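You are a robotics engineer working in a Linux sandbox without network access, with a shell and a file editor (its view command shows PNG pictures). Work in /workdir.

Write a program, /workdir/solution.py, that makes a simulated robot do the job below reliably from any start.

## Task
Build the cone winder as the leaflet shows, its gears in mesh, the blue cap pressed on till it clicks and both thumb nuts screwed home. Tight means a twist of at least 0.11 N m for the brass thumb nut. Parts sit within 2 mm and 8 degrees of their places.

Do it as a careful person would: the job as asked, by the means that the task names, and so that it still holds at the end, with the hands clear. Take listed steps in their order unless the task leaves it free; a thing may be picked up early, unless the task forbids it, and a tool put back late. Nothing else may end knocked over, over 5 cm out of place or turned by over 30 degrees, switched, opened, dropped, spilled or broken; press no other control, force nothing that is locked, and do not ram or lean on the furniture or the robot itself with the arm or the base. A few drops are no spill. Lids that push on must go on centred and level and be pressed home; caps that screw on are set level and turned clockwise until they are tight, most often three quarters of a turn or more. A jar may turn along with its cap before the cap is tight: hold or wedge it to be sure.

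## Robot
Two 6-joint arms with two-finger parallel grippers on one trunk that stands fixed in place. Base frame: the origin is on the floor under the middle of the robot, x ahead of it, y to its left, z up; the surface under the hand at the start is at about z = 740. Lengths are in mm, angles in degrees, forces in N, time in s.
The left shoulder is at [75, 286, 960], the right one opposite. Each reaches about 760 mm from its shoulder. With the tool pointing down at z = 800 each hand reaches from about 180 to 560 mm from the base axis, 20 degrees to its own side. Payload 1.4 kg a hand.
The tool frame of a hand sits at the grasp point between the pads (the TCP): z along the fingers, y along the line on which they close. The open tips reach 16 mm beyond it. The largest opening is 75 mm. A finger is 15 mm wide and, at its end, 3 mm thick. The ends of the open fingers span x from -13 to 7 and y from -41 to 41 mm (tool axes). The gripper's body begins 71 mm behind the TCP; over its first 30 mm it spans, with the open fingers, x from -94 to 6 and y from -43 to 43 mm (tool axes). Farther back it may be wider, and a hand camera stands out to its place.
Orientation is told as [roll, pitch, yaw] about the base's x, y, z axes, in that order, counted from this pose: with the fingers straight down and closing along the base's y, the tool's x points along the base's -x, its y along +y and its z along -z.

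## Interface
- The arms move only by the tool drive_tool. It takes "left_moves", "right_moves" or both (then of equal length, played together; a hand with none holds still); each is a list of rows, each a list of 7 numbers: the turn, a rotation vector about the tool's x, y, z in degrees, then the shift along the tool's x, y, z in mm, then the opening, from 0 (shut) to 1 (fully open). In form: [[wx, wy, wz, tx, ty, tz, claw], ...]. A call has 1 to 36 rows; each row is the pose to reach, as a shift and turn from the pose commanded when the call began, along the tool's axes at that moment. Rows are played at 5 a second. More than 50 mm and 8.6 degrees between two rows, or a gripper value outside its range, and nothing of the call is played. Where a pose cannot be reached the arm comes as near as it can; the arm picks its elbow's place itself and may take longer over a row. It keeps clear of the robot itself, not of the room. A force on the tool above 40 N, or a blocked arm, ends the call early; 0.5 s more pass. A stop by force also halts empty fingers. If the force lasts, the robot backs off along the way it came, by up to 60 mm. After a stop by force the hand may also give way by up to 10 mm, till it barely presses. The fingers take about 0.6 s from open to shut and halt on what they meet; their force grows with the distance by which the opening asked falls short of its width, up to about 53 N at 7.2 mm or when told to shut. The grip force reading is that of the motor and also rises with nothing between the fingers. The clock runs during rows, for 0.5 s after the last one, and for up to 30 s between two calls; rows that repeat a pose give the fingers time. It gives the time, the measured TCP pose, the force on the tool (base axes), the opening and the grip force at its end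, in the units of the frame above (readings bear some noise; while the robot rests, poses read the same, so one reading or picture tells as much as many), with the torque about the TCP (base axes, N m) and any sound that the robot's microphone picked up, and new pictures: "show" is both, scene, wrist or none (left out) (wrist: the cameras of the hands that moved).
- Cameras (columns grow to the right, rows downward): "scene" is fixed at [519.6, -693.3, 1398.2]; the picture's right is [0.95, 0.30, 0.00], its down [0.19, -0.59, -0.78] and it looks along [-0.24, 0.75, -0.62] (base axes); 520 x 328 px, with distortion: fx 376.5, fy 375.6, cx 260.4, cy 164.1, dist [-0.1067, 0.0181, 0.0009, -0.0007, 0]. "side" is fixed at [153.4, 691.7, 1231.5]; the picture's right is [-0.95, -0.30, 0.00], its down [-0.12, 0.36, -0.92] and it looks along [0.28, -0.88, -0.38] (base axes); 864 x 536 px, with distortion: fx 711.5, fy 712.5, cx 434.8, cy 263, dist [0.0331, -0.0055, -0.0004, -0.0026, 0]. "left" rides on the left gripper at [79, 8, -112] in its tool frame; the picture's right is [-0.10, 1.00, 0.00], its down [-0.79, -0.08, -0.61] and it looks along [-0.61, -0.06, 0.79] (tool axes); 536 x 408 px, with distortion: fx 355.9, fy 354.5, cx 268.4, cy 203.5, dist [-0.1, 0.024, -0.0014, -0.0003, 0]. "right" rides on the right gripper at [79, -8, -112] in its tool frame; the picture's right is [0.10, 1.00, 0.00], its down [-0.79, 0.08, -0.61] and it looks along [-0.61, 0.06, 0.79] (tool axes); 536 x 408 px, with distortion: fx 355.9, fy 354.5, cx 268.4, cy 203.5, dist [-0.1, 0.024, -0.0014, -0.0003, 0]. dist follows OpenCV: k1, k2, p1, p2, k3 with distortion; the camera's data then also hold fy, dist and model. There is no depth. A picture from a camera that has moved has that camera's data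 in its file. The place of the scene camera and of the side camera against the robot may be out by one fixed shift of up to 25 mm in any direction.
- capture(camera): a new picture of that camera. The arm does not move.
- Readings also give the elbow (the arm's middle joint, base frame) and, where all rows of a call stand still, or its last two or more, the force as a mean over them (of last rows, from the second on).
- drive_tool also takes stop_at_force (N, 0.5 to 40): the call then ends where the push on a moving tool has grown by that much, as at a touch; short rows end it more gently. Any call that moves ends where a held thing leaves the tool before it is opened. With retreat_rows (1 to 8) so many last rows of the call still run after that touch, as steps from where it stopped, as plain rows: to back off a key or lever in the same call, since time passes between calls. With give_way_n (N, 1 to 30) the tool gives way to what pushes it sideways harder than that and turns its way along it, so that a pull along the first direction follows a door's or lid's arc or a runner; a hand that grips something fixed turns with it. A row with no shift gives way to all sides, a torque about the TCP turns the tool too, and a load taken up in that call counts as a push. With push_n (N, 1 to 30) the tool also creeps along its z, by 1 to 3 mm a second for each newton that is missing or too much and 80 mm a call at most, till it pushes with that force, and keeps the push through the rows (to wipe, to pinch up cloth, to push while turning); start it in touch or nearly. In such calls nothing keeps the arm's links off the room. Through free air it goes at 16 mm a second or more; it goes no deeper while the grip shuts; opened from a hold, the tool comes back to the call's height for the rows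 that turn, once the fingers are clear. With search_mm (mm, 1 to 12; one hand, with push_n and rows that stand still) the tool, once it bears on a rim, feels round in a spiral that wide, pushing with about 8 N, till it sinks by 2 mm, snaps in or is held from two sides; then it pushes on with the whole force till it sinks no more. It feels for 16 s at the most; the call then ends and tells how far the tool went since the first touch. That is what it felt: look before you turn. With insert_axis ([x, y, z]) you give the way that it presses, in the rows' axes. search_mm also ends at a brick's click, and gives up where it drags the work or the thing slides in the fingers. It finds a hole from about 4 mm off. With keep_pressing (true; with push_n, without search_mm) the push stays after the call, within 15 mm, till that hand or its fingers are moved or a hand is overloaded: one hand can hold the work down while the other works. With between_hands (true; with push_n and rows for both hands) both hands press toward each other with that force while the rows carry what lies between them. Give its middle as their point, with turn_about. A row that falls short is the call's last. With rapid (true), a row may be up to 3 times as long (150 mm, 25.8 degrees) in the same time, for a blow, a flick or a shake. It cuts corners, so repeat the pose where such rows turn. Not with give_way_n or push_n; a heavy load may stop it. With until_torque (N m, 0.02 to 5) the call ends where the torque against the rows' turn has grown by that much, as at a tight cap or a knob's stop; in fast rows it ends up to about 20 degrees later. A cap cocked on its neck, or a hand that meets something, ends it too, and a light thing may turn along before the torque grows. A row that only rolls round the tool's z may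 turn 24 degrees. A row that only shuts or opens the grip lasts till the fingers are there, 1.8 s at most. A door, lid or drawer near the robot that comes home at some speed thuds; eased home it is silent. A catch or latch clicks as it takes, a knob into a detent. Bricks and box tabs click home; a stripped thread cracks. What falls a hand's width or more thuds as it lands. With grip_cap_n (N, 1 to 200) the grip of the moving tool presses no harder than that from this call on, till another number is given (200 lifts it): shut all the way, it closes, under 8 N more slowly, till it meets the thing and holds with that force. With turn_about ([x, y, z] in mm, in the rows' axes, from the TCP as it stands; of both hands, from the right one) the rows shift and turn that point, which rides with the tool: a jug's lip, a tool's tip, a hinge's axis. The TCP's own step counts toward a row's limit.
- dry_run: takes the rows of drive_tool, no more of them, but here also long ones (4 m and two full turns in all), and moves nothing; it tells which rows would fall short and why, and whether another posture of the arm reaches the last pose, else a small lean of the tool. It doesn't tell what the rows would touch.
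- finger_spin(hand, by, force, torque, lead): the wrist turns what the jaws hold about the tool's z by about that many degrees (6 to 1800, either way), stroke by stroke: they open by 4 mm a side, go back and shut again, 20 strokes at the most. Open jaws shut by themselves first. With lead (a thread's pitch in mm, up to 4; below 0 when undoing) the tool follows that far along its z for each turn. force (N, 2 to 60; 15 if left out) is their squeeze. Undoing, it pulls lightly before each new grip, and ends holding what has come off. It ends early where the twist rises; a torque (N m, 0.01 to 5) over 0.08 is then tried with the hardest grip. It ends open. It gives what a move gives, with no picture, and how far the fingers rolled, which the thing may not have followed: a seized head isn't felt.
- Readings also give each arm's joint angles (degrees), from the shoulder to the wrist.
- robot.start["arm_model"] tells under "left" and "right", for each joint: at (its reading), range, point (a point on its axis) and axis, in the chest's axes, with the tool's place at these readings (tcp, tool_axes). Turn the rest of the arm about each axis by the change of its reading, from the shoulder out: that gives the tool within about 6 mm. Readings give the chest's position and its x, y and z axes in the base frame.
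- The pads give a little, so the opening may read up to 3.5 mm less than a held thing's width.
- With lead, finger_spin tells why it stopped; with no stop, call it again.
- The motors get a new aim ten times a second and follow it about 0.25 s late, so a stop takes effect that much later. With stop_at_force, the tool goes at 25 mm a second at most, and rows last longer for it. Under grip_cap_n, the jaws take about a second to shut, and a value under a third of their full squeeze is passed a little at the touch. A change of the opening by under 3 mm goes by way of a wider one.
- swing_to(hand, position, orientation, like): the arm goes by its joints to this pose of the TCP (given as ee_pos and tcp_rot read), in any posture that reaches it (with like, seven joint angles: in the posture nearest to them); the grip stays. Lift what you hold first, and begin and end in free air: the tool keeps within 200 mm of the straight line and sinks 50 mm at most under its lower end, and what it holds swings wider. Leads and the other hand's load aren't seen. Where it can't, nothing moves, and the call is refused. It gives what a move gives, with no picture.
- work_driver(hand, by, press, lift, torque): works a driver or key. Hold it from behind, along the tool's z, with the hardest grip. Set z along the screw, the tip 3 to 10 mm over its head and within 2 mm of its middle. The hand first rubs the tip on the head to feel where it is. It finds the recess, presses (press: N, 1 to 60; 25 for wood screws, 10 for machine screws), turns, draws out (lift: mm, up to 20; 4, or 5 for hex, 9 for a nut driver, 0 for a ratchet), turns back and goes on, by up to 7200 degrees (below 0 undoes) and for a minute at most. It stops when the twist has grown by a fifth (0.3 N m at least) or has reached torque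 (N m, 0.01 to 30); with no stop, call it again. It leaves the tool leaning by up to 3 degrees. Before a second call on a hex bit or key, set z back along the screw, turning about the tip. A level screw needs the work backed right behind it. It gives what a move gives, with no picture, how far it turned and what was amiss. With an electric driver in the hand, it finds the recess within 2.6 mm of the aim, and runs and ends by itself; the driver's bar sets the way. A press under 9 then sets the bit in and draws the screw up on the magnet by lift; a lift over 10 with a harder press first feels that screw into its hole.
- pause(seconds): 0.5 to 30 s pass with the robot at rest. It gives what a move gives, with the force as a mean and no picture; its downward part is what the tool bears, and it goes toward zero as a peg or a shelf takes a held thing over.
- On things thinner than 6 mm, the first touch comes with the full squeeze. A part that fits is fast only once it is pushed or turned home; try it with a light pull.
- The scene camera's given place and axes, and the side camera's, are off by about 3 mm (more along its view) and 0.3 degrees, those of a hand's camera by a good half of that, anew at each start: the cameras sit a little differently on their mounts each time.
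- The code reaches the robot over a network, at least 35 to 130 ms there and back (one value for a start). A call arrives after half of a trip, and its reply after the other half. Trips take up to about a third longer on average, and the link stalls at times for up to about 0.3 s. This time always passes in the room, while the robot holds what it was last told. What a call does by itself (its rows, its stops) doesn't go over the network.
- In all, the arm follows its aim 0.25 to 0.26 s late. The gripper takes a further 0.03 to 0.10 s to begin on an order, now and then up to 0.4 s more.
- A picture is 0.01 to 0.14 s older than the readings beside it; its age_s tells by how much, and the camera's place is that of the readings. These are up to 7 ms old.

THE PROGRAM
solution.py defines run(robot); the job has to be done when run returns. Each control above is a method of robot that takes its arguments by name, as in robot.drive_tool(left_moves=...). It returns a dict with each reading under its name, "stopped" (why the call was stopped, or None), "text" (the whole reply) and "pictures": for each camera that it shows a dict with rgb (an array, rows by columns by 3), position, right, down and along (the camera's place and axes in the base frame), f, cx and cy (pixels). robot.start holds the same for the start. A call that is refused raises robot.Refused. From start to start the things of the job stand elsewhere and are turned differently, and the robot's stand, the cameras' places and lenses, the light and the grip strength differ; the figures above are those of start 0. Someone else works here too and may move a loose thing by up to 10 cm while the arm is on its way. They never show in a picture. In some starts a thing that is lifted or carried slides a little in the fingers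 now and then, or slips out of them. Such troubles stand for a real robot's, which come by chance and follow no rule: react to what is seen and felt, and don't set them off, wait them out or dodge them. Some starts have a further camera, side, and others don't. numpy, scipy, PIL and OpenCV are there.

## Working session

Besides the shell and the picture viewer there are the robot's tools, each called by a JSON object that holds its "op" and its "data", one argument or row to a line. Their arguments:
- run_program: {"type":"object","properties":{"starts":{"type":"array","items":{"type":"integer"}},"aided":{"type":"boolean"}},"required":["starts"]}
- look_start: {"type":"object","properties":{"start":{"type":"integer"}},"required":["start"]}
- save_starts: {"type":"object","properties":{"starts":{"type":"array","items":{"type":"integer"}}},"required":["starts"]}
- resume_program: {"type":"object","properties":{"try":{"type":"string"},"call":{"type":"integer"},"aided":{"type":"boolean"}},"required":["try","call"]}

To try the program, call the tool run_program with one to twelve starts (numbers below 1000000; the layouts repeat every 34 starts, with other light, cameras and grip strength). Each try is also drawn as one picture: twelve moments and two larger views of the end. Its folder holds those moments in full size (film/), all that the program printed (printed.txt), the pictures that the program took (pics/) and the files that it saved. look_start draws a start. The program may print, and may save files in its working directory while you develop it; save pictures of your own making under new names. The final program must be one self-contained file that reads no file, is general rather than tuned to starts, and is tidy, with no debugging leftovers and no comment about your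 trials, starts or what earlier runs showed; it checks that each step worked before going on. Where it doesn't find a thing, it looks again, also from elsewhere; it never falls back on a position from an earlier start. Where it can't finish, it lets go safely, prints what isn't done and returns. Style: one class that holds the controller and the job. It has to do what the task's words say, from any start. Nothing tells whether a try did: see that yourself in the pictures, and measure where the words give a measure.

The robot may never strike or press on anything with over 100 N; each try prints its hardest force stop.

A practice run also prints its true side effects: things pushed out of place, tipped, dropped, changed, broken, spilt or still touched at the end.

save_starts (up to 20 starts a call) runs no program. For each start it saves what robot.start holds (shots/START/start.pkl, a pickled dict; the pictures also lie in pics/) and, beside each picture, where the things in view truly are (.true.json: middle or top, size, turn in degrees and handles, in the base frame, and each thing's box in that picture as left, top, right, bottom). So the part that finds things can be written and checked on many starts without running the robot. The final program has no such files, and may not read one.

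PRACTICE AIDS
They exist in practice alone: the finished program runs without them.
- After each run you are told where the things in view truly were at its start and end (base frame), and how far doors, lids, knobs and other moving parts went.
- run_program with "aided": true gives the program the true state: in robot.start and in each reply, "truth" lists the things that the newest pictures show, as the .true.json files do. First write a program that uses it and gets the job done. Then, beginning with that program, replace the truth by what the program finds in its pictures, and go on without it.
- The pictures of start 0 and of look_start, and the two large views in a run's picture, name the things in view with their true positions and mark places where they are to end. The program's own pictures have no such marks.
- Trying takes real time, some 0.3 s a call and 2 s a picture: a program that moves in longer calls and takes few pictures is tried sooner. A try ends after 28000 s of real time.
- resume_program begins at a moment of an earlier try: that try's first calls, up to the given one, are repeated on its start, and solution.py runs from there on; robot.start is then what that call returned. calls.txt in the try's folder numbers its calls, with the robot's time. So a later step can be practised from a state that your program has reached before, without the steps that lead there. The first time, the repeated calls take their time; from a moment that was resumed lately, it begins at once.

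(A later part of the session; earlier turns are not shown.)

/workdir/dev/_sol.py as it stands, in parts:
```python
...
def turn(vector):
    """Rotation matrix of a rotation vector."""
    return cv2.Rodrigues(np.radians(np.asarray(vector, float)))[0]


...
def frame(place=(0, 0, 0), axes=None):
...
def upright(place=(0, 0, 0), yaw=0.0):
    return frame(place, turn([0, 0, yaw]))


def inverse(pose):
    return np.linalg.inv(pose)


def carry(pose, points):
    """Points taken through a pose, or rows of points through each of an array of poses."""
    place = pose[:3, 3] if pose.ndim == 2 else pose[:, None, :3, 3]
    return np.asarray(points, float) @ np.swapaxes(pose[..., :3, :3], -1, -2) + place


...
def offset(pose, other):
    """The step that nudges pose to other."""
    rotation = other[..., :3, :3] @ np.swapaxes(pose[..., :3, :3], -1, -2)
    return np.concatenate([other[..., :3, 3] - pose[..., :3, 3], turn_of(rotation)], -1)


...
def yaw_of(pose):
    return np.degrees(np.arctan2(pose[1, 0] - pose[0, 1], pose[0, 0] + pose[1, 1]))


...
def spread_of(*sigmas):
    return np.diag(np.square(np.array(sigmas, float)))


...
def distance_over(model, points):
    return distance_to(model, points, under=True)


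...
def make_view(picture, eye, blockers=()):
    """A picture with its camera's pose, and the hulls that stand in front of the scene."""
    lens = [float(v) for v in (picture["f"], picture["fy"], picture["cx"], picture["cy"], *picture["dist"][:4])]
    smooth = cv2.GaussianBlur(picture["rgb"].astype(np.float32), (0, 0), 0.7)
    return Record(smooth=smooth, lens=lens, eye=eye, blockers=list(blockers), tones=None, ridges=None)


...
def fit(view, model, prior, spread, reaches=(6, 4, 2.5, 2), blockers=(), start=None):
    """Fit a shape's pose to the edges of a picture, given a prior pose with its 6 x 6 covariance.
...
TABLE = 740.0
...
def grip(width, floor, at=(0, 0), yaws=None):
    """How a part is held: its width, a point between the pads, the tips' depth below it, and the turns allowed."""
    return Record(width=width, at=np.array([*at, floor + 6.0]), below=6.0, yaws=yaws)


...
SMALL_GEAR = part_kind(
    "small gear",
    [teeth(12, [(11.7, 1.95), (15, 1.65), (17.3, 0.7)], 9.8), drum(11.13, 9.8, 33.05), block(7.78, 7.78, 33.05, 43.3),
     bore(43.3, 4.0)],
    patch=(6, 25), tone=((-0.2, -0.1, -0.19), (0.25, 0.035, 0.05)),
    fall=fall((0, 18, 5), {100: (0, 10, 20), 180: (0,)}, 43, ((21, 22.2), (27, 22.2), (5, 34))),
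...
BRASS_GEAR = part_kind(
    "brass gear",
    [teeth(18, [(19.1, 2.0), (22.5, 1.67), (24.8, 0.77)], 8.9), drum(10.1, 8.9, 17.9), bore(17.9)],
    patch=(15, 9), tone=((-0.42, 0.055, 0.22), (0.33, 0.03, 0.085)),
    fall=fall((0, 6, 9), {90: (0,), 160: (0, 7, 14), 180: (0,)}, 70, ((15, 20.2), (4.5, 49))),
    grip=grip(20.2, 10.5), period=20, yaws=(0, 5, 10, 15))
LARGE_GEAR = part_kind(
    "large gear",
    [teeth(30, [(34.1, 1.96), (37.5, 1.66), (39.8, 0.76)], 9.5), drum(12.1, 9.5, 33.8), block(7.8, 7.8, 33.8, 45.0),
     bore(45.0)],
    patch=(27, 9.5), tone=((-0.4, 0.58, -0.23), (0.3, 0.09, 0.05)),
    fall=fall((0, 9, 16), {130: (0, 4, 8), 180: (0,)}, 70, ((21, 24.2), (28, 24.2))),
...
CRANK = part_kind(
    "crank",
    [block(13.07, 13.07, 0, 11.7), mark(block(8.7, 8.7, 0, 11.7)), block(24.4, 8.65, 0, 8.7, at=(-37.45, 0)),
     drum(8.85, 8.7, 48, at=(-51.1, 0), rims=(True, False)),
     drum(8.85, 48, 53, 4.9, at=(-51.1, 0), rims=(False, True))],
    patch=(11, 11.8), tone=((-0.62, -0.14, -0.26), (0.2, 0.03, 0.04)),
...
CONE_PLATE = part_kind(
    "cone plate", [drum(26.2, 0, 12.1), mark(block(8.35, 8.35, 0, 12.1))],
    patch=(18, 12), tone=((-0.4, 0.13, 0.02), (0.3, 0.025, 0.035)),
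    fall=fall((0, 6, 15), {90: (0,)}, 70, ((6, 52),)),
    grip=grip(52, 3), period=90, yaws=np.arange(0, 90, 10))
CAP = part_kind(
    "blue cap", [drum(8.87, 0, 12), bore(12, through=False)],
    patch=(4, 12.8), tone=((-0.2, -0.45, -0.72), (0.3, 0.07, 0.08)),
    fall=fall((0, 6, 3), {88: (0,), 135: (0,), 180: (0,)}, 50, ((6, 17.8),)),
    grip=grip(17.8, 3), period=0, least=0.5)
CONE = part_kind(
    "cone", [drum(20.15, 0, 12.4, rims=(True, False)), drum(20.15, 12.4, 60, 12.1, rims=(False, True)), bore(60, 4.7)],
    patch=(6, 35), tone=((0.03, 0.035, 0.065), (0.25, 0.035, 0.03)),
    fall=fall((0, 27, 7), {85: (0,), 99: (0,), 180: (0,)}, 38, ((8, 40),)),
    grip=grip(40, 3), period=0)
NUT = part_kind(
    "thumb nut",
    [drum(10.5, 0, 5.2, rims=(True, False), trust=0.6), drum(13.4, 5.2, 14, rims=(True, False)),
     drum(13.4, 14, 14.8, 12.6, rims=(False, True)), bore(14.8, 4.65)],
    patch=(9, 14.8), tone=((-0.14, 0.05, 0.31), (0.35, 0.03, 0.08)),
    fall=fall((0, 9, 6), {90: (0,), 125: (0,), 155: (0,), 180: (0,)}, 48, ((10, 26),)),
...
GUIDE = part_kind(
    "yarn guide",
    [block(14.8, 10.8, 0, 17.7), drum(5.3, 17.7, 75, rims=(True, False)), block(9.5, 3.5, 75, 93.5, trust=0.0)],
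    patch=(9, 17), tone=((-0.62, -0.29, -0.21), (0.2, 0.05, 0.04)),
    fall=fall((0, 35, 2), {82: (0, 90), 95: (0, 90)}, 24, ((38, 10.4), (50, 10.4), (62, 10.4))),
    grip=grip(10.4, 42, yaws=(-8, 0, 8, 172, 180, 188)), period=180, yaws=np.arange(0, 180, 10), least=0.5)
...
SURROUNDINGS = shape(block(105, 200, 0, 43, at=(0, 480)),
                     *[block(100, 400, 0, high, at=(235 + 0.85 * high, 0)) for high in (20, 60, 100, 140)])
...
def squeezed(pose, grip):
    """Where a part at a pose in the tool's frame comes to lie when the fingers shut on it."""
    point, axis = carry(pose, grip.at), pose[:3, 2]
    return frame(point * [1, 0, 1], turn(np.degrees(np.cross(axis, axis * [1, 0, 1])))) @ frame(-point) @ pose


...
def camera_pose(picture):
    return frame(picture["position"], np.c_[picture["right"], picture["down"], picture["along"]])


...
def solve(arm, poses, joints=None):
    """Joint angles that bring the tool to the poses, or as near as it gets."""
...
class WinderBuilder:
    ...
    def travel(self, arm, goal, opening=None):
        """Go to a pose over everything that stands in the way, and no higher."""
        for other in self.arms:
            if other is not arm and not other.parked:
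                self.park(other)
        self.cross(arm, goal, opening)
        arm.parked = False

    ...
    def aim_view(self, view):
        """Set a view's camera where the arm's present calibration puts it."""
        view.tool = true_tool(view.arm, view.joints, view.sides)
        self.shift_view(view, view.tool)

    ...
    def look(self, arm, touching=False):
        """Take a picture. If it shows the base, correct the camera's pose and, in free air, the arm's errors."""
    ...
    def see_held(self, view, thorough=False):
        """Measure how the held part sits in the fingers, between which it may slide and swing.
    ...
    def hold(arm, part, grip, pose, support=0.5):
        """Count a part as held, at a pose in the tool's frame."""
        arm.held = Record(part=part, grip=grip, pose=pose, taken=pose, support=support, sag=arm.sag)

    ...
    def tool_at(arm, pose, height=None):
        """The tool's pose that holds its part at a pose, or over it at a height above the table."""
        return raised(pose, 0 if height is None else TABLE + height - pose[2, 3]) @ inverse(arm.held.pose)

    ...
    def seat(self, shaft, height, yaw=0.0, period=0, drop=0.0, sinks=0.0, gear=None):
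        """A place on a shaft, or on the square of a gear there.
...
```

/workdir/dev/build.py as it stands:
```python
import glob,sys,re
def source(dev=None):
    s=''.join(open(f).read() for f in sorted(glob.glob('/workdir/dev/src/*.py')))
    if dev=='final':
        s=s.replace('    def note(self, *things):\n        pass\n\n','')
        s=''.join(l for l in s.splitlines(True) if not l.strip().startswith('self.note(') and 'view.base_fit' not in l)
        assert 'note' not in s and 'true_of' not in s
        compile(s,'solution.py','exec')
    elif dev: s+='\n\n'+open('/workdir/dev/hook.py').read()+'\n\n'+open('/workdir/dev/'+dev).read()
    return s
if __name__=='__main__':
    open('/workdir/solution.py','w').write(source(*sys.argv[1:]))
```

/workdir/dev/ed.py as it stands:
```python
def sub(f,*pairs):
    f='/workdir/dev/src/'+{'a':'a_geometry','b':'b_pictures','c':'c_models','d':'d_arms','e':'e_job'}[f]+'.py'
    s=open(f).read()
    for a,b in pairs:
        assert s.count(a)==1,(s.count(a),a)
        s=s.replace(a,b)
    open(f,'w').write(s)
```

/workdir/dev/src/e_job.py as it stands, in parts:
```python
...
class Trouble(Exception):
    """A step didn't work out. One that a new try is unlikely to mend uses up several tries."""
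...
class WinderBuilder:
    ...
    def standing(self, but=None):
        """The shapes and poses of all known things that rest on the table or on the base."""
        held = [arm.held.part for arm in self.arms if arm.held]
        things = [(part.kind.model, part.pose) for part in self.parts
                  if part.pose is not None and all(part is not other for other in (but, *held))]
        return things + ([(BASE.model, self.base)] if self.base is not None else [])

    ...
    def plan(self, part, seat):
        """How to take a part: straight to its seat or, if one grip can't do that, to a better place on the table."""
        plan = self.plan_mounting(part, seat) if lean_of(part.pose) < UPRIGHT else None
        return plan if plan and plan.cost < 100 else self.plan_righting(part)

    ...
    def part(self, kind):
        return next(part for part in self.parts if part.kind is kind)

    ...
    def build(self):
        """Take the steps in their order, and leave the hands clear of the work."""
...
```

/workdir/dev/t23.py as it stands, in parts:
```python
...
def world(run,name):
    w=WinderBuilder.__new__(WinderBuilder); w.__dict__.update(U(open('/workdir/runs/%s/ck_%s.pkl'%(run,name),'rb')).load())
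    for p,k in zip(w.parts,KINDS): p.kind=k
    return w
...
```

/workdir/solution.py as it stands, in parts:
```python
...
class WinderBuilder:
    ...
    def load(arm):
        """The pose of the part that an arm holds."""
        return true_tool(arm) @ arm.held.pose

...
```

```bash
cd /workdir/dev; cp -r src src_bak6; cat > e6.py <<'EOF'
from ed import sub
sub('e',
('''            found = [result for result in sightings if result.kind is part.kind and self.is_free(result.pose[:3, 3])]
            groups = [[other for other in found if np.linalg.norm(offset(one.pose, other.pose)[:2]) < 10]
                      for one in found]
            best = max(groups, key=lambda group: sum(result.score - 0.1 for result in group), default=[])
            if sum(result.score for result in best) > needed:
                pose = max(best, key=lambda result: result.score).pose
                part.pose = upright([*pose[:2, 3], TABLE], yaw_of(pose))

    def is_free(self, place):
        return all(distance_over(model, carry(inverse(pose), [[*place[:2], TABLE - 50]]))[0] > 4
                   for model, pose in self.standing())
''','''            found = [Record(pose=result.pose, score=result.score * self.credit(part, result.pose[:2, 3]))
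                     for result in sightings if result.kind is part.kind]
            groups = [[other for other in found if np.linalg.norm(offset(one.pose, other.pose)[:2]) < 10]
                      for one in found]
            best = max(groups, key=lambda group: sum(result.score - 0.1 for result in group), default=[])
            if sum(result.score for result in best) > needed:
                pose = max(best, key=lambda result: result.score).pose
                part.pose = upright([*pose[:2, 3], TABLE], yaw_of(pose))

    def credit(self, part, place):
        """How much a sighting of a part counts.

        Nothing where another thing stands; little where the part was sought in vain, or on the leaflet's pictures.
        """
        def within(model, pose):
            return distance_over(model, carry(inverse(pose), [[*place, TABLE - 50]]))[0] < 4

        if any(within(model, pose) for model, pose in self.standing()):
            return 0.0
        in_vain = part.last_place is not None and np.linalg.norm(place - part.last_place) < 15
        return 0.45 if in_vain or within(SURROUNDINGS, self.base) else 1.0
'''),
('''            if plan.cost > 100:
                raise Trouble(f"no hand can take the {kind.name} to its place", 4)
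''','''            if plan.cost > 100:
                part.last_place, part.pose = part.pose[:2, 3], None
                raise Trouble(f"no hand can take the {kind.name} to its place", 4)
'''))
EOF
python e6.py; sed -n '/def identify/,/def locate/p' src/e_job.py; python - <<'EOF'
import subprocess
EOF
cat > x21.py <<'EOF'
RESUME=('040_start123','nut_over_the_crank')
def experiment(w):
    steps=w.steps
    def rest():
        s=steps(); return {k:s[k] for k in list(s)[8:]}
    w.steps,w.begin=rest,lambda:None
    w.build()
    print('end', w.t)
EOF
python build.py x21.py; grep CHECKPOINT ../runs/040_start123/log.txt
```

```text
    def identify(self, parts, sightings, needed):
        """Give each part the free place that its sightings speak for most, if their scores add up to enough.

        From afar the brass gear's hub looks like a nut, so the nuts wait for that gear.
        """
        for part in parts:
            hub_unplaced = part.kind is NUT and self.part(BRASS_GEAR).pose is None
            if part.pose is not None or (hub_unplaced and needed > 0.5):
                continue
            found = [Record(pose=result.pose, score=result.score * self.credit(part, result.pose[:2, 3]))
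                     for result in sightings if result.kind is part.kind]
            groups = [[other for other in found if np.linalg.norm(offset(one.pose, other.pose)[:2]) < 10]
                      for one in found]
            best = max(groups, key=lambda group: sum(result.score - 0.1 for result in group), default=[])
            if sum(result.score for result in best) > needed:
                pose = max(best, key=lambda result: result.score).pose
                part.pose = upright([*pose[:2, 3], TABLE], yaw_of(pose))

    def credit(self, part, place):
        """How much a sighting of a part counts.

        Nothing where another thing stands; little where the part was sought in vain, or on the leaflet's pictures.
        """
        def within(model, pose):
            return distance_over(model, carry(inverse(pose), [[*place, TABLE - 50]]))[0] < 4

        if any(within(model, pose) for model, pose in self.standing()):
            return 0.0
        in_vain = part.last_place is not None and np.linalg.norm(place - part.last_place) < 15
        return 0.45 if in_vain or within(SURROUNDINGS, self.base) else 1.0

    def locate(self, view, part, needed=0.3):
[23 66/78] CHECKPOINT survey
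[45 96/112] CHECKPOINT small_gear
[68 128/151] CHECKPOINT brass_gear
[95 167/203] CHECKPOINT large_gear
[124 206/255] CHECKPOINT crank
[147 237/294] CHECKPOINT blue_cap
[177 283/354] CHECKPOINT cone_plate
[201 318/402] CHECKPOINT cone
[349 607/765] CHECKPOINT nut_over_the_crank
```

{"op": "resume_program", "data": {
  "try": "040_start123",
  "call": 349,
  "aided": true
}}

```text
start 123: the program ran to its end; ended at 1004 s after 207 calls; force stops 0; side effects: none; picture: runs/041_start123/film.png
truly, at the start (base frame, mm): large gear wheel middle [460.0, 147.0, 763.0], turned -69.0 degrees; brass gear wheel middle [517.0, -247.0, 749.0], turned -104.0 degrees; small gear wheel middle [380.0, -205.0, 762.0], turned -76.0 degrees; crank handle middle [368.0, 100.0, 766.0], turned -105.0 degrees; cone plate middle [349.0, -125.0, 746.0], turned -83.0 degrees; winding cone middle [276.0, -207.0, 770.0], turned -55.0 degrees; yarn guide middle [398.0, -299.0, 787.0], turned -76.0 degrees; brass thumb nut middle [283.0, 71.0, 747.0], turned -70.0 degrees; brass thumb nut middle [330.0, 8.0, 747.0], turned -70.0 degrees; blue cap middle [303.0, 159.0, 747.0], turned -60.0 degrees; black peg middle [380.0, 305.0, 761.0], turned -90.0 degrees; black peg middle [380.0, 265.0, 761.0], turned -90.0 degrees; black peg middle [380.0, 345.0, 761.0], turned -90.0 degrees; black peg middle [420.0, 305.0, 761.0], turned -90.0 degrees; black peg middle [420.0, 265.0, 761.0], turned -90.0 degrees; black peg middle [420.0, 345.0, 761.0], turned -90.0 degrees
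truly, at the end (base frame, mm): large gear wheel middle [465.0, 26.0, 779.0], turned -89.0 degrees; brass gear wheel middle [465.0, -35.0, 765.0], turned -55.0 degrees; small gear wheel middle [465.0, -73.0, 778.0], turned -78.0 degrees; crank handle middle [465.0, 51.0, 816.0], turned -89.0 degrees; cone plate middle [465.0, -73.0, 796.0], turned -78.0 degrees; winding cone middle [465.0, -73.0, 832.0], turned 173.0 degrees; yarn guide middle [423.0, -113.0, 801.0], turned -90.0 degrees; brass thumb nut middle [465.0, -72.0, 870.0], turned -130.0 degrees; brass thumb nut middle [465.0, 26.0, 810.0], turned -65.0 degrees; blue cap middle [465.0, -35.0, 782.0], turned 5.0 degrees; black peg middle [380.0, 345.0, 761.0], turned -90.0 degrees; black peg middle [380.0, 305.0, 761.0], turned -90.0 degrees; black peg middle [420.0, 345.0, 761.0], turned -90.0 degrees; black peg middle [380.0, 265.0, 761.0], turned -90.0 degrees; black peg middle [420.0, 305.0, 761.0], turned -90.0 degrees; black peg middle [460.0, 345.0, 761.0], turned -90.0 degrees
end 1004.1
```

```bash
cd /workdir/dev; python build.py final; grep -v "look\|lowered\|stroke\|  nut" ../runs/041_start123/log.txt | cut -c1-170 | head -20; grep "STEP\|TROUBLE\|ROBOT" ../runs/040_start127/log.txt | cut -c1-170; wc -l ../runs/039_start127/calls.txt ../runs/040_start127/calls.txt; ls ../runs/039_start127/pics | grep png | tr '\n' ' ' | sed 's/.png//g'
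```

```text
[349 607/18] plan thumb nut right 35.00 12.00 12.00 204.00
[349 607/18]   righting 10.00 5 0.00
[349 607/18] TROUBLE no hand can take the thumb nut to its place
[382 688/103]   guess [282.3  71.2 744.2] 23.95 20.72 0.53 0.32 21.31
[382 688/103]   guess [280.9  76.1 741.4] 2.86 0.74 0.50 0.57 40.39
[382 688/103] examined 14 True T283,71,747 y-70 t0 f740;465,26,810 y-65 t0 f803
[382 688/104] plan thumb nut right 15.00 60.00 0.00 0.90
[385 694/110] located thumb nut 0.59 [-0.6  0.5  0.2  0.1 -0.  -0.2] T283,71,747 y-70 t0 f740;465,26,810 y-65 t0 f803
[390 698/116] at grip 0.66 [ 0.2  1.3  2.7  0.1 -0.2 -0.2]
[393 701/120] held 25.70 0.63 47.45 [-0.2 -0.1 -0.2  0.7 -0.3  0. ] T284,72,766 y-70 t0 f758;465,26,810 y-65 t0 f803
[395 706/128] held 25.70 0.74 55.31 [ 0.2  0.1 -0.1  0.1 -0.1  0. ] T465,-72,900 y-130 t0 f893;465,26,810 y-65 t0 f803
[398 710/134]   hole 0 0 [1.2 1.2] [1.4 0.2] 4.89
[402 714/139] seated thumb nut 0.67 57.86 [  0.1   0.2  -0.    0.   -0.1 -60.2] T465,-72,878 y-130 t0 f870;465,26,810 y-65 t0 f803
[402 714/140] turning right 10.00 72.00 -66.00 72.00
[517 944/419]   ROBOT ['stopped in row 19 (right hand): the torque grew by the amount asked; the commanded pose is now the measured on']
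[525 955/431]   ROBOT ['stopped in row 2 (right hand): the torque grew by the amount asked; the commanded pose is now the measured one']
[530 960/438] plan yarn guide right 0.00 -68.23 -82.00 1.50
[532 969/446] located yarn guide 0.62 [ 1.4 -0.6  0.6 -0.  -0.   1.6] T398,-299,787 y-76 t0 f740
[537 975/452] at grip 0.64 [-0.   1.1  0.9  0.  -0.1  0.3]
[540 977/455] held 9.50 0.69 57.99 [ 0.1  0.1  0.1 -0.  -0.  -0.6] T399,-299,807 y-76 t1 f760
[13 23/47] STEP small gear
[39 82/99] STEP brass gear
[48 94/111] TROUBLE the brass gear slipped out of the fingers
[92 182/231] STEP large gear
[126 229/284] STEP crank
[157 272/342] STEP blue cap
[186 317/399]   ROBOT ['heard: snap']
[191 322/405] STEP cone plate
[221 370/471] STEP cone
[250 412/528] STEP nut over the crank
[432 722/901]   ROBOT ['stopped in row 14 (right hand): the torque grew by the amount asked; the commanded pose is now the measured on']
[439 731/913]   ROBOT ['stopped in row 2 (right hand): the torque grew by the amount asked; the commanded pose is now the measured one']
[444 735/919] STEP nut over the cone
[608 1021/1243]   ROBOT ['stopped in row 5 (right hand): the torque grew by the amount asked; the commanded pose is now the measured one']
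[615 1028/1253]   ROBOT ['stopped in row 2 (right hand): the torque grew by the amount asked; the commanded pose is now the measured one']
[621 1034/1259] STEP yarn guide
[647 1070/1304] STEP crank's turn
  649 ../runs/039_start127/calls.txt
  650 ../runs/040_start127/calls.txt
 1299 total
000_left 000_right 000_scene 000_side 003_right 007_left 010_left 013_right 016_right 019_right 024_right 028_left 032_right 037_right 041_right 044_right 046_right 060_right 064_right 072_right 076_right 079_right 096_right 100_left 104_left 110_left 112_left 126_left 128_left 130_left 133_left 138_left 141_left 144_left 147_left 158_left 162_right 164_right 168_right 171_right 173_right 195_right 199_right 201_right 203_right 210_right 213_right 215_right 217_right 221_right 231_right 235_right 239_right 242_right 244_right 246_right 247_right 250_right 257_right 259_right 265_right 268_right 270_right 272_right 283_right 286_left 291_left 295_left 297_left 304_left 309_right 317_right 325_right 332_right 340_right 347_right 355_right 362_right 369_right 377_right 384_right 392_right 399_right 406_right 414_right 421_right 429_right 436_right 443_right 451_right 458_right 465_right 473_right 480_right 488_right 492_right 496_right 501_right 503_right 505_right 514_right 520_right 530_right 541_right 552_right 561_right 569_right 577_right 587_right 594_right 602_right 612_right 618_right 628_right 636_right 645_right 652_right 658_right 668_right 673_right 677_right 681_right 684_right 686_right 698_right 701_right 
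```

View /workdir/runs/039_start127/film.png

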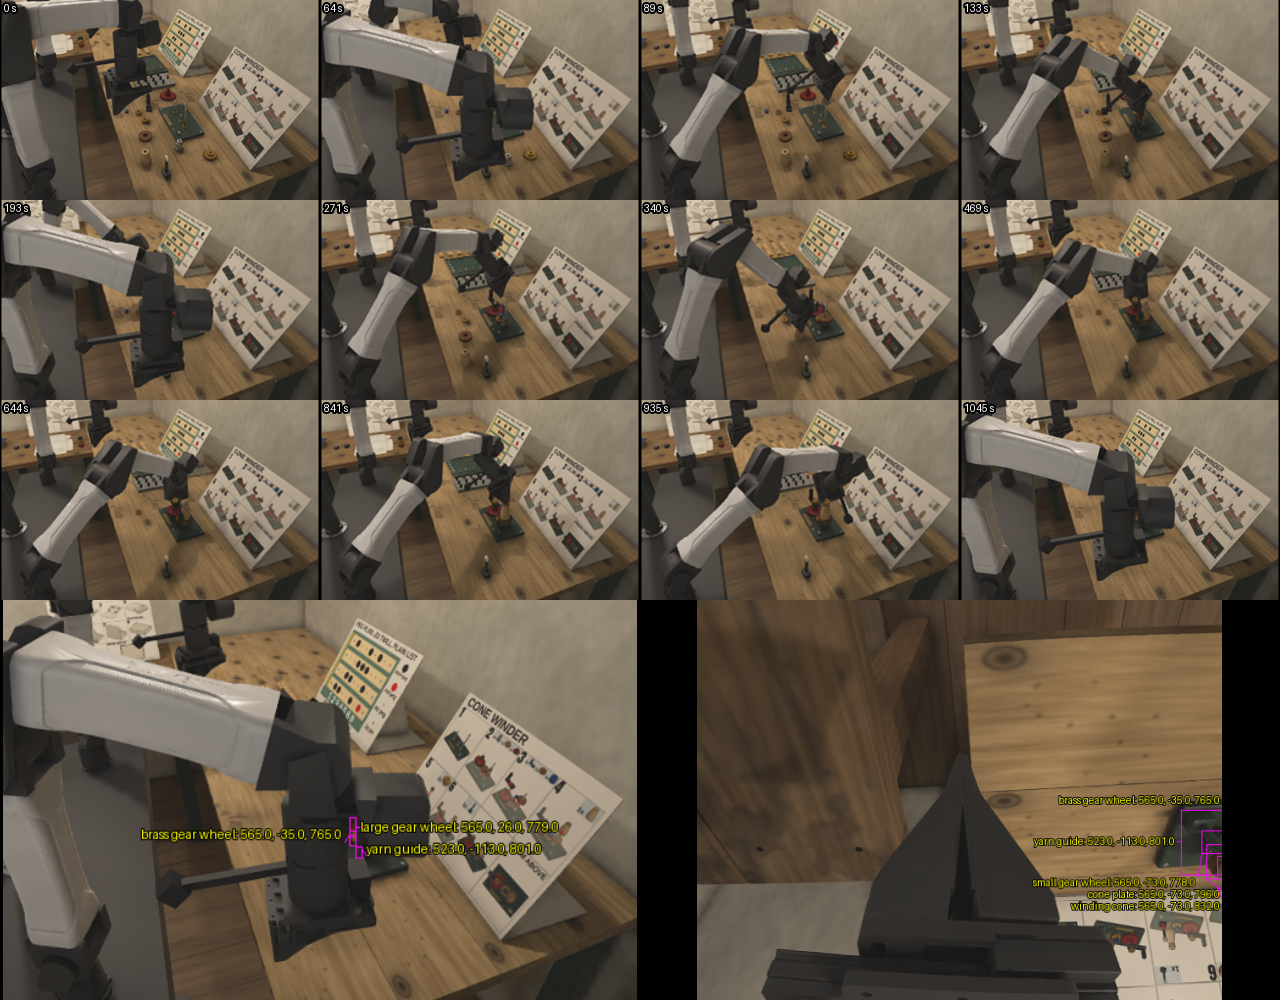

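```bash
cd /workdir/dev; cp ../solution.py final_v3.py; python - <<'EOF'
import os
d='/workdir/runs/039_start127'
caps=[l.split()[:2] for l in open(d+'/calls.txt') if 'capture' in l]
pics=sorted(p for p in os.listdir(d+'/pics') if p.endswith('png') and not p.startswith('000'))
print([(c[0],p[:5]) for c,p in zip(caps,pics)][28:56])
EOF
sed -n 155,192p ../runs/039_start127/calls.txt | tr '\n' ';'; python - <<'EOF'
import pickle
s,l=pickle.load(open('/workdir/runs/040_start127/log.pkl','rb'))
print([x for x in l[440][2]['text'].split('\n') if 'stops' in x],[x for x in l[100][2]['text'].split('\n') if 'stops' in x], l[440][2].keys())
EOF
```

```text
[('119', '141_l'), ('121', '144_l'), ('124', '147_l'), ('134', '158_l'), ('137', '162_r'), ('139', '164_r'), ('143', '168_r'), ('146', '171_r'), ('148', '173_r'), ('168', '195_r'), ('171', '199_r'), ('173', '201_r'), ('175', '203_r'), ('181', '210_r'), ('184', '213_r'), ('186', '215_r'), ('188', '217_r'), ('191', '221_r'), ('201', '231_r'), ('204', '235_r'), ('208', '239_r'), ('211', '242_r'), ('213', '244_r'), ('215', '246_r'), ('216', '247_r'), ('218', '250_r'), ('225', '257_r'), ('227', '259_r')]
155 250.2 s drive_tool;156 251.1 s drive_tool;157 252.1 s drive_tool;158 253.3 s drive_tool;159 255.1 s drive_tool;160 257.5 s drive_tool;161 258.9 s drive_tool;162 260.5 s drive_tool;163 262.3 s drive_tool;164 263.3 s drive_tool;165 264.2 s drive_tool;166 265.6 s drive_tool;167 267.0 s drive_tool;168 267.1 s capture;169 271.5 s drive_tool;170 274.5 s drive_tool;171 274.6 s capture;172 279.0 s drive_tool;173 279.1 s capture;174 283.7 s drive_tool;175 283.8 s capture;176 285.1 s drive_tool;177 286.1 s drive_tool;178 287.0 s drive_tool;179 288.2 s drive_tool;180 289.2 s drive_tool;181 289.3 s capture;182 290.9 s drive_tool;183 292.1 s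 drive_tool;184 292.2 s capture;185 295.8 s drive_tool;186 295.8 s capture;187 297.7 s drive_tool;188 297.8 s capture;189 299.1 s drive_tool;190 302.4 s drive_tool;191 302.5 s capture;192 303.6 s drive_tool;[] [] dict_keys(['stopped', 'text', 'time', 'left_ee_pos', 'left_tcp_rot', 'left_force', 'left_moment', 'left_finger_gap', 'left_grip_force', 'left_joint angles', 'left_elbow', 'right_ee_pos', 'right_tcp_rot', 'right_force', 'right_moment', 'right_finger_gap', 'right_grip_force', 'right_joint angles', 'right_elbow', "right joints allow a turn about the tool's z of", 'chest position', 'chest axes', 'truth', 'pictures'])
```

```bash
cd /workdir; cat > solution.py <<'EOF'
def run(robot):
    print([l[:200] for l in robot.start["text"].split("\n") if "stop" in l or "heard" in l], robot.start["stopped"])
EOF
```

```text
(no output)
```

{"op": "resume_program", "data": {
  "try": "039_start127",
  "call": 167
}}

```text
start 127: the program ran to its end; ended at 267 s after 0 calls; force stops 0; side effects: none; picture: runs/042_start127/film.png
truly, at the start (base frame, mm): large gear wheel middle [587.0, 165.0, 763.0], turned -91.0 degrees; brass gear wheel middle [591.0, -239.0, 749.0], turned -73.0 degrees; small gear wheel middle [501.0, -168.0, 762.0], turned -95.0 degrees; crank handle middle [474.0, 120.0, 766.0], turned -104.0 degrees; cone plate middle [402.0, -66.0, 746.0], turned -68.0 degrees; winding cone middle [366.0, -189.0, 770.0], turned -118.0 degrees; yarn guide middle [414.0, -260.0, 787.0], turned -88.0 degrees; brass thumb nut middle [416.0, 84.0, 747.0], turned -100.0 degrees; brass thumb nut middle [427.0, 25.0, 747.0], turned -116.0 degrees; blue cap middle [369.0, 115.0, 747.0], turned -84.0 degrees; black peg middle [480.0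, 345.0, 761.0], turned -90.0 degrees; black peg middle [480.0, 305.0, 761.0], turned -90.0 degrees; black peg middle [520.0, 345.0, 761.0], turned -90.0 degrees; black peg middle [480.0, 265.0, 761.0], turned -90.0 degrees; black peg middle [520.0, 305.0, 761.0], turned -90.0 degrees; black peg middle [560.0, 345.0, 761.0], turned -90.0 degrees
truly, at the end (base frame, mm): large gear wheel middle [565.0, 26.0, 779.0], turned -90.0 degrees; brass gear wheel middle [565.0, -35.0, 765.0], turned -114.0 degrees; small gear wheel middle [565.0, -73.0, 778.0], turned -86.0 degrees; crank handle middle [566.0, 52.0, 815.0], turned -90.0 degrees; cone plate middle [402.0, -66.0, 746.0], turned -68.0 degrees; winding cone middle [366.0, -189.0, 770.0], turned -118.0 degrees; yarn guide middle [414.0, -260.0, 787.0], turned -88.0 degrees; brass thumb nut middle [416.0, 84.0, 747.0], turned -100.0 degrees; brass thumb nut middle [427.0, 25.0, 747.0], turned -116.0 degrees; blue cap middle [565.0, -35.0, 782.0], turned -88.0 degrees; leaflet middle [791.0, -141.0, 873.0], turned -92.0 degrees; black peg middle [480.0, 345.0, 761.0], turned -90.0 degrees; black peg middle [480.0, 305.0, 761.0], turned -90.0 degrees; black peg middle [560.0, 265.0, 761.0], turned -90.0 degrees; black peg middle [520.0, 265.0, 761.0], turned -90.0 degrees; black peg middle [600.0, 265.0, 761.0], turned -90.0 degrees
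[] None
```

```bash
cd /workdir; cp dev/final_v3.py solution.py
```

```text
(no output)
```

```bash
cd /workdir; python - <<'EOF'
import cv2,numpy as np
ims=[]
for k in (213,217,221,231,235,239,242,244,246,250):
    im=cv2.imread('runs/039_start127/pics/%03d_right.png'%k)[::-1,::-1][100:408,120:420]
    im=np.clip(255*(im/255.)**.7,0,255).astype(np.uint8); im=cv2.resize(im,None,fx=1.15,fy=1.15); cv2.putText(im,str(k),(3,20),0,.7,(0,0,255),2); ims.append(im)
cv2.imwrite('view/t.png',np.vstack([np.hstack(ims[:5]),np.hstack(ims[5:])]))
EOF
sed -n 186,226p runs/039_start127/calls.txt | tr '\n' ';'
```

```text
186 295.8 s capture;187 297.7 s drive_tool;188 297.8 s capture;189 299.1 s drive_tool;190 302.4 s drive_tool;191 302.5 s capture;192 303.6 s drive_tool;193 304.7 s drive_tool;194 305.7 s drive_tool;195 306.9 s drive_tool;196 308.6 s drive_tool;197 309.6 s drive_tool;198 310.6 s drive_tool;199 312.0 s drive_tool;200 313.4 s drive_tool;201 313.4 s capture;202 316.6 s drive_tool;203 319.1 s drive_tool;204 319.2 s capture;205 320.8 s drive_tool;206 323.4 s drive_tool;207 324.3 s drive_tool;208 324.4 s capture;209 325.5 s drive_tool;210 326.7 s drive_tool;211 326.8 s capture;212 329.7 s drive_tool;213 329.9 s capture;214 331.9 s drive_tool;215 332.0 s capture;216 332.6 s capture;217 339.9 s drive_tool;218 339.9 s capture;219 342.6 s drive_tool;220 343.6 s drive_tool;221 344.6 s drive_tool;222 346.1 s drive_tool;223 348.8 s drive_tool;224 350.2 s drive_tool;225 350.3 s capture;226 353.4 s drive_tool;
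```

View /workdir/view/t.png

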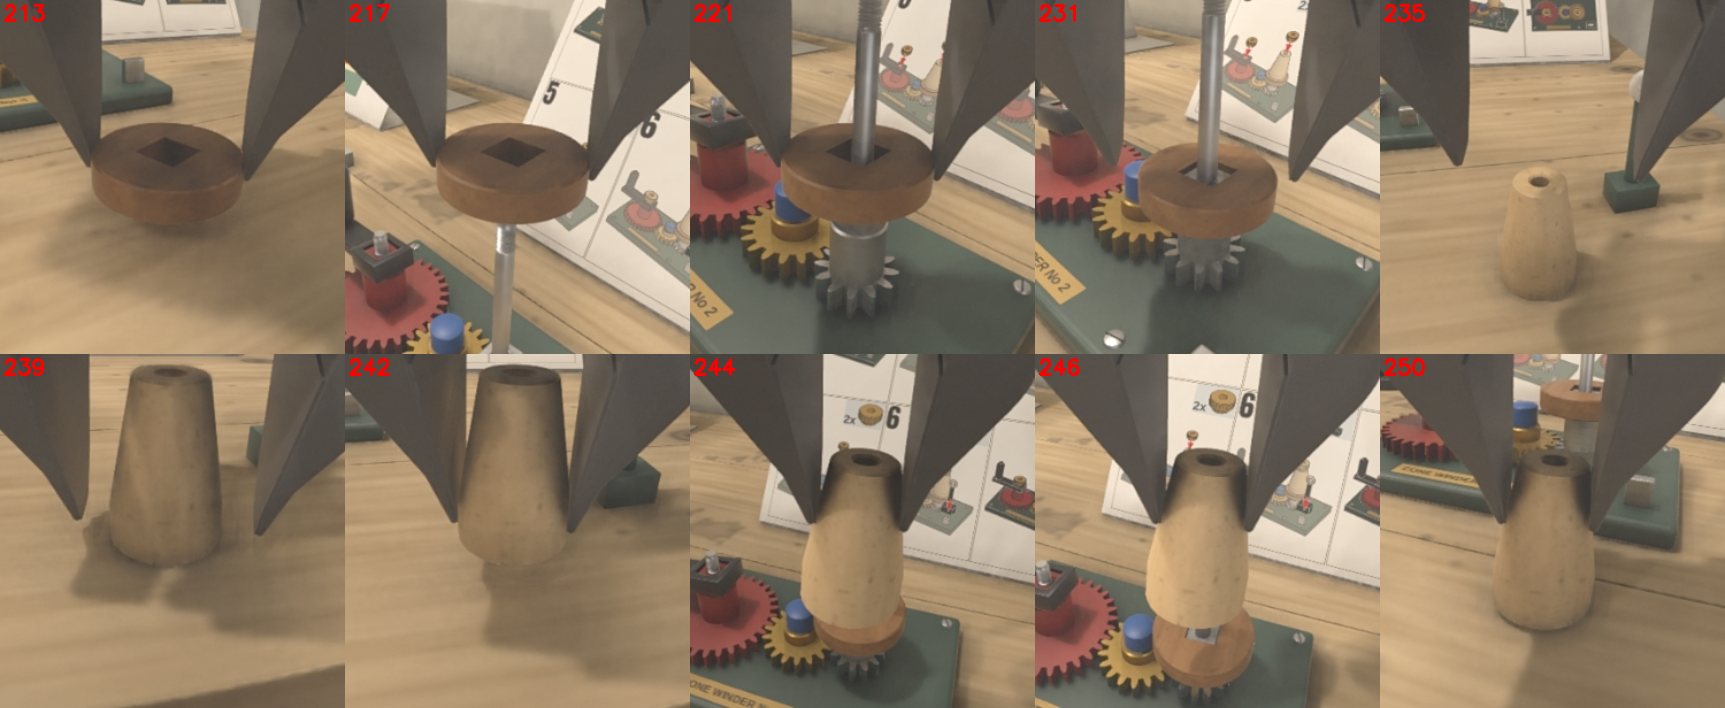

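```bash
cd /workdir/dev; cat > e7.py <<'EOF'
from ed import sub
sub('e',
('''            axes = turn([0, 0, heading])
            priors = [frame(pad + axes @ [ahead, 0, -down], turn(axes[:, 1] * swing)) @ frame(-pad) @ pose
                      for pose, ahead, down, swing in product(twisted, (-3, 3), (-3, 0, 3, 6, 10, 14), (-10, 0, 10))]
''','''            axes, overhang = turn([0, 0, heading]), held.part.kind.height - held.grip.at[2]
            slides = (-3, 0, 3, 6, 10, 14, *(np.arange(18, overhang - 8, 4) if result.support < 0.3 else ()))
            priors = [frame(pad + axes @ [ahead, 0, -down], turn(axes[:, 1] * swing)) @ frame(-pad) @ pose
                      for pose, ahead, down, swing in product(twisted, (-3, 3), slides, (-10, 0, 10))]
'''),
('''            self.see_held(self.look(arm))
        self.travel(arm, over)
        if self.see_held''','''            self.see_held(self.look(arm))
        self.travel(arm, self.tool_at(arm, goal, seat.top + 14))
        if self.see_held'''))
EOF
python e7.py; cat > t28.py <<'EOF'
from t23 import *
import json
from PIL import Image
w=world('040_start127','cone_plate'); arm=w.arms[0]; w.note=lambda *a:print(*a); w.true_of=lambda k:''
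for k in (SMALL_GEAR,BRASS_GEAR,LARGE_GEAR,CRANK,CAP,CONE_PLATE,CONE,NUT,GUIDE): print(k.name,k.height,k.grip.at,k.grip.below)
def view(k,gap):
    p=json.load(open('/workdir/runs/039_start127/pics/%03d_right.json'%k)); p['rgb']=np.array(Image.open('/workdir/runs/039_start127/pics/%03d_right.png'%k).convert('RGB'))
    j=solve(arm,camera_pose(p)@inverse(arm.given_mount)); v=make_view(p,None); v.arm,v.joints,v.sides,v.gap=arm,j,np.zeros(6),gap; w.aim_view(v); return v
cone=w.part(CONE); v=view(239,54); r=fit(v,CONE.model,cone.pose,spread_of(4,4,4,1,1,1),(8,6,4,2)); print(r.support)
w.hold(arm,cone,CONE.grip,squeezed(inverse(v.tool)@r.pose,CONE.grip),r.support)
for k,g in ((242,40),(244,31),(246,31),(250,31)):
    t=time.time(); print(k,w.see_held(view(k,g)),time.time()-t,w.load(arm)[:3,3])
EOF
OMP_NUM_THREADS=1 python t28.py; cat ../runs/0[23]*/log.txt | grep -c wider;  cat ../runs/0[23][0-6]*/log.txt | grep TROUBLE | cut -d' ' -f3- | sort | uniq -c | sort -rn | head -30
cat > ../solution.py <<'EOF'
def run(robot):
    print([l[:200] for l in robot.start["text"].split("\n") if "stop" in l or "heard" in l], robot.start["stopped"])
EOF
```

```text
small gear 43.3 [ 0.  0. 19.] 6.0
brass gear 17.9 [ 0.   0.  16.5] 6.0
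large gear 45.0 [ 0.  0. 19.] 6.0
crank 53 [-51.1   0.   20. ] 6.0
blue cap 12 [0. 0. 9.] 6.0
cone plate 12.1 [0. 0. 9.] 6.0
cone 60 [0. 0. 9.] 6.0
thumb nut 14.8 [ 0.  0. 10.] 6.0
yarn guide 93.5 [ 0.  0. 48.] 6.0
0.12711238274019276
held 61.0 0.5801615419422281 60.16074331217781 [ 1.6 -0.6 -0.4  0.1  1.   0. ] 
242 1.9223767731031438 0.025425434112548828 [566.6 -67.2 808.2]
held 61.0 0.11206782569342286 8.388497568328104 [-0.  -0.   0.7 -0.2  1.1 -0. ] 
  wider 0.5978148786104717 67.76226513369596 [  1.8   2.6 -32.3   3.5   0.4   4.6]
244 32.474640613670374 0.8926973342895508 [569.1 -62.4 776.2]
held 61.0 0.6756275788515829 76.24831335410896 [-0.   0.1  0.4  0.2 -0.4 -0.2] 
246 0.5575219277148697 0.03127622604370117 [569.  -62.4 776.6]
held 61.0 0.5422475999940419 61.231905042763024 [-0.2 -0.7 -0.2 -0.9  0.  -0.3] 
  wider 0.5422475999940419 61.231905042763024 [-0.2 -0.7 -0.2 -0.9  0.  -0.3]
250 0.19600396119623903 0.45961928367614746 [569.2 -63.1 776.4]
132
     51 TROUBLE no hand can take the thumb nut to its place
     39 TROUBLE the yarn guide doesn't sit on its seat
     25 TROUBLE the thumb nut wasn't found
     24 TROUBLE the left hand didn't get where it was sent
     14 TROUBLE the right hand didn't get where it was sent
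     11 TROUBLE the blue cap wasn't found
      9 TROUBLE the yarn guide slid in the fingers
      9 TROUBLE the blue cap isn't where it was
      7 TROUBLE the yarn guide isn't between the fingers
      7 TROUBLE the small gear wasn't found
      7 TROUBLE the crank doesn't sit on its seat
      7 TROUBLE the brass gear wasn't found
      6 TROUBLE the large gear isn't where it was
      6 TROUBLE the crank isn't where it was
      6 TROUBLE the brass gear isn't where it was
      5 TROUBLE the right hand was held up
      5 TROUBLE the brass gear has to be stood up first
      4 TROUBLE the yarn guide isn't where it was
      4 TROUBLE the thumb nut isn't where it was
      4 TROUBLE no hand can take the crank to its place
      3 TROUBLE the thumb nut slipped out of the fingers
      3 TROUBLE the small gear doesn't sit on its seat
      3 TROUBLE the large gear slipped out of the fingers
      3 TROUBLE the crank isn't turned as the leaflet shows it
      3 TROUBLE the brass gear doesn't sit on its seat
      3 TROUBLE a thumb nut is gone from its shaft
      2 TROUBLE yarn guide the yarn guide didn't find its place
      2 TROUBLE the yarn guide slipped out of the fingers
      2 TROUBLE the small gear slipped out of the fingers
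      2 TROUBLE the small gear isn't where it was
```

{"op": "resume_program", "data": {
  "try": "039_start127",
  "call": 219
}}

```text
start 127: the program ran to its end; ended at 343 s after 0 calls; force stops 0; side effects: winder cone is still touched; picture: runs/043_start127/film.png
truly, at the start (base frame, mm): large gear wheel middle [587.0, 165.0, 763.0], turned -91.0 degrees; brass gear wheel middle [591.0, -239.0, 749.0], turned -73.0 degrees; small gear wheel middle [501.0, -168.0, 762.0], turned -95.0 degrees; crank handle middle [474.0, 120.0, 766.0], turned -104.0 degrees; cone plate middle [402.0, -66.0, 746.0], turned -68.0 degrees; winding cone middle [366.0, -189.0, 770.0], turned -118.0 degrees; yarn guide middle [414.0, -260.0, 787.0], turned -88.0 degrees; brass thumb nut middle [416.0, 84.0, 747.0], turned -100.0 degrees; brass thumb nut middle [427.0, 25.0, 747.0], turned -116.0 degrees; blue cap middle [369.0, 115.0, 747.0], turned -84.0 degrees; black peg middle [480.0, 345.0, 761.0], turned -90.0 degrees; black peg middle [480.0, 305.0, 761.0], turned -90.0 degrees; black peg middle [520.0, 345.0, 761.0], turned -90.0 degrees; black peg middle [480.0, 265.0, 761.0], turned -90.0 degrees; black peg middle [520.0, 305.0, 761.0], turned -90.0 degrees; black peg middle [560.0, 345.0, 761.0], turned -90.0 degrees
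truly, at the end (base frame, mm): large gear wheel middle [565.0, 26.0, 779.0], turned -90.0 degrees; brass gear wheel middle [565.0, -35.0, 765.0], turned -114.0 degrees; small gear wheel middle [565.0, -73.0, 778.0], turned -86.0 degrees; crank handle middle [566.0, 52.0, 815.0], turned -90.0 degrees; cone plate middle [565.0, -73.0, 796.0], turned 4.0 degrees; winding cone middle [445.0, -88.0, 770.0], turned -89.0 degrees; yarn guide middle [414.0, -260.0, 787.0], turned -88.0 degrees; brass thumb nut middle [416.0, 84.0, 747.0], turned -100.0 degrees; brass thumb nut middle [427.0, 25.0, 747.0], turned -116.0 degrees; blue cap middle [565.0, -35.0, 782.0], turned -88.0 degrees; black peg middle [480.0, 345.0, 761.0], turned -90.0 degrees; black peg middle [480.0, 305.0, 761.0], turned -90.0 degrees; black peg middle [480.0, 265.0, 761.0], turned -90.0 degrees; black peg middle [520.0, 345.0, 761.0], turned -90.0 degrees; black peg middle [520.0, 305.0, 761.0], turned -90.0 degrees; black peg middle [520.0, 265.0, 761.0], turned -90.0 degrees
[] None
```

```bash
cd /workdir; cp dev/final_v3.py solution.py
```

```text
(no output)
```

```bash
cd /workdir; python - <<'EOF'
import cv2,numpy as np,glob
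ims=[]
for k in (257,259,265,268,270,272,283,304,309,317):
    im=cv2.imread(glob.glob('runs/039_start127/pics/%03d_*.png'%k)[0])[::-1,::-1][100:408,120:420]
    im=np.clip(255*(im/255.)**.7,0,255).astype(np.uint8); im=cv2.resize(im,None,fx=1.15,fy=1.15); cv2.putText(im,str(k),(3,20),0,.7,(0,0,255),2); ims.append(im)
cv2.imwrite('view/t.png',np.vstack([np.hstack(ims[:5]),np.hstack(ims[5:])]))
EOF
sed -n 226,262p runs/039_start127/calls.txt | tr '\n' ';'; cat > solution.py <<'EOF'
def run(robot):
    print([l[:200] for l in robot.start["text"].split("\n") if "stop" in l or "heard" in l], robot.start["stopped"], robot.start["right_force"], robot.start["right_ee_pos"], robot.start["right_finger_gap"])
EOF
```

```text
226 353.4 s drive_tool;227 353.5 s capture;228 355.1 s drive_tool;229 357.5 s drive_tool;230 358.5 s drive_tool;231 359.5 s drive_tool;232 359.5 s capture;233 361.4 s drive_tool;234 362.5 s drive_tool;235 362.6 s capture;236 364.9 s drive_tool;237 365.0 s capture;238 366.6 s drive_tool;239 366.7 s capture;240 367.9 s drive_tool;241 369.1 s drive_tool;242 370.9 s drive_tool;243 372.1 s drive_tool;244 373.0 s drive_tool;245 375.2 s drive_tool;246 376.6 s drive_tool;247 378.7 s drive_tool;248 380.0 s drive_tool;249 380.1 s capture;250 389.1 s drive_tool;251 392.7 s drive_tool;252 392.8 s capture;253 394.2 s drive_tool;254 395.2 s drive_tool;255 396.4 s drive_tool;256 397.4 s drive_tool;257 397.4 s capture;258 398.9 s drive_tool;259 400.1 s drive_tool;260 400.2 s capture;261 402.9 s drive_tool;262 403.0 s capture;
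```

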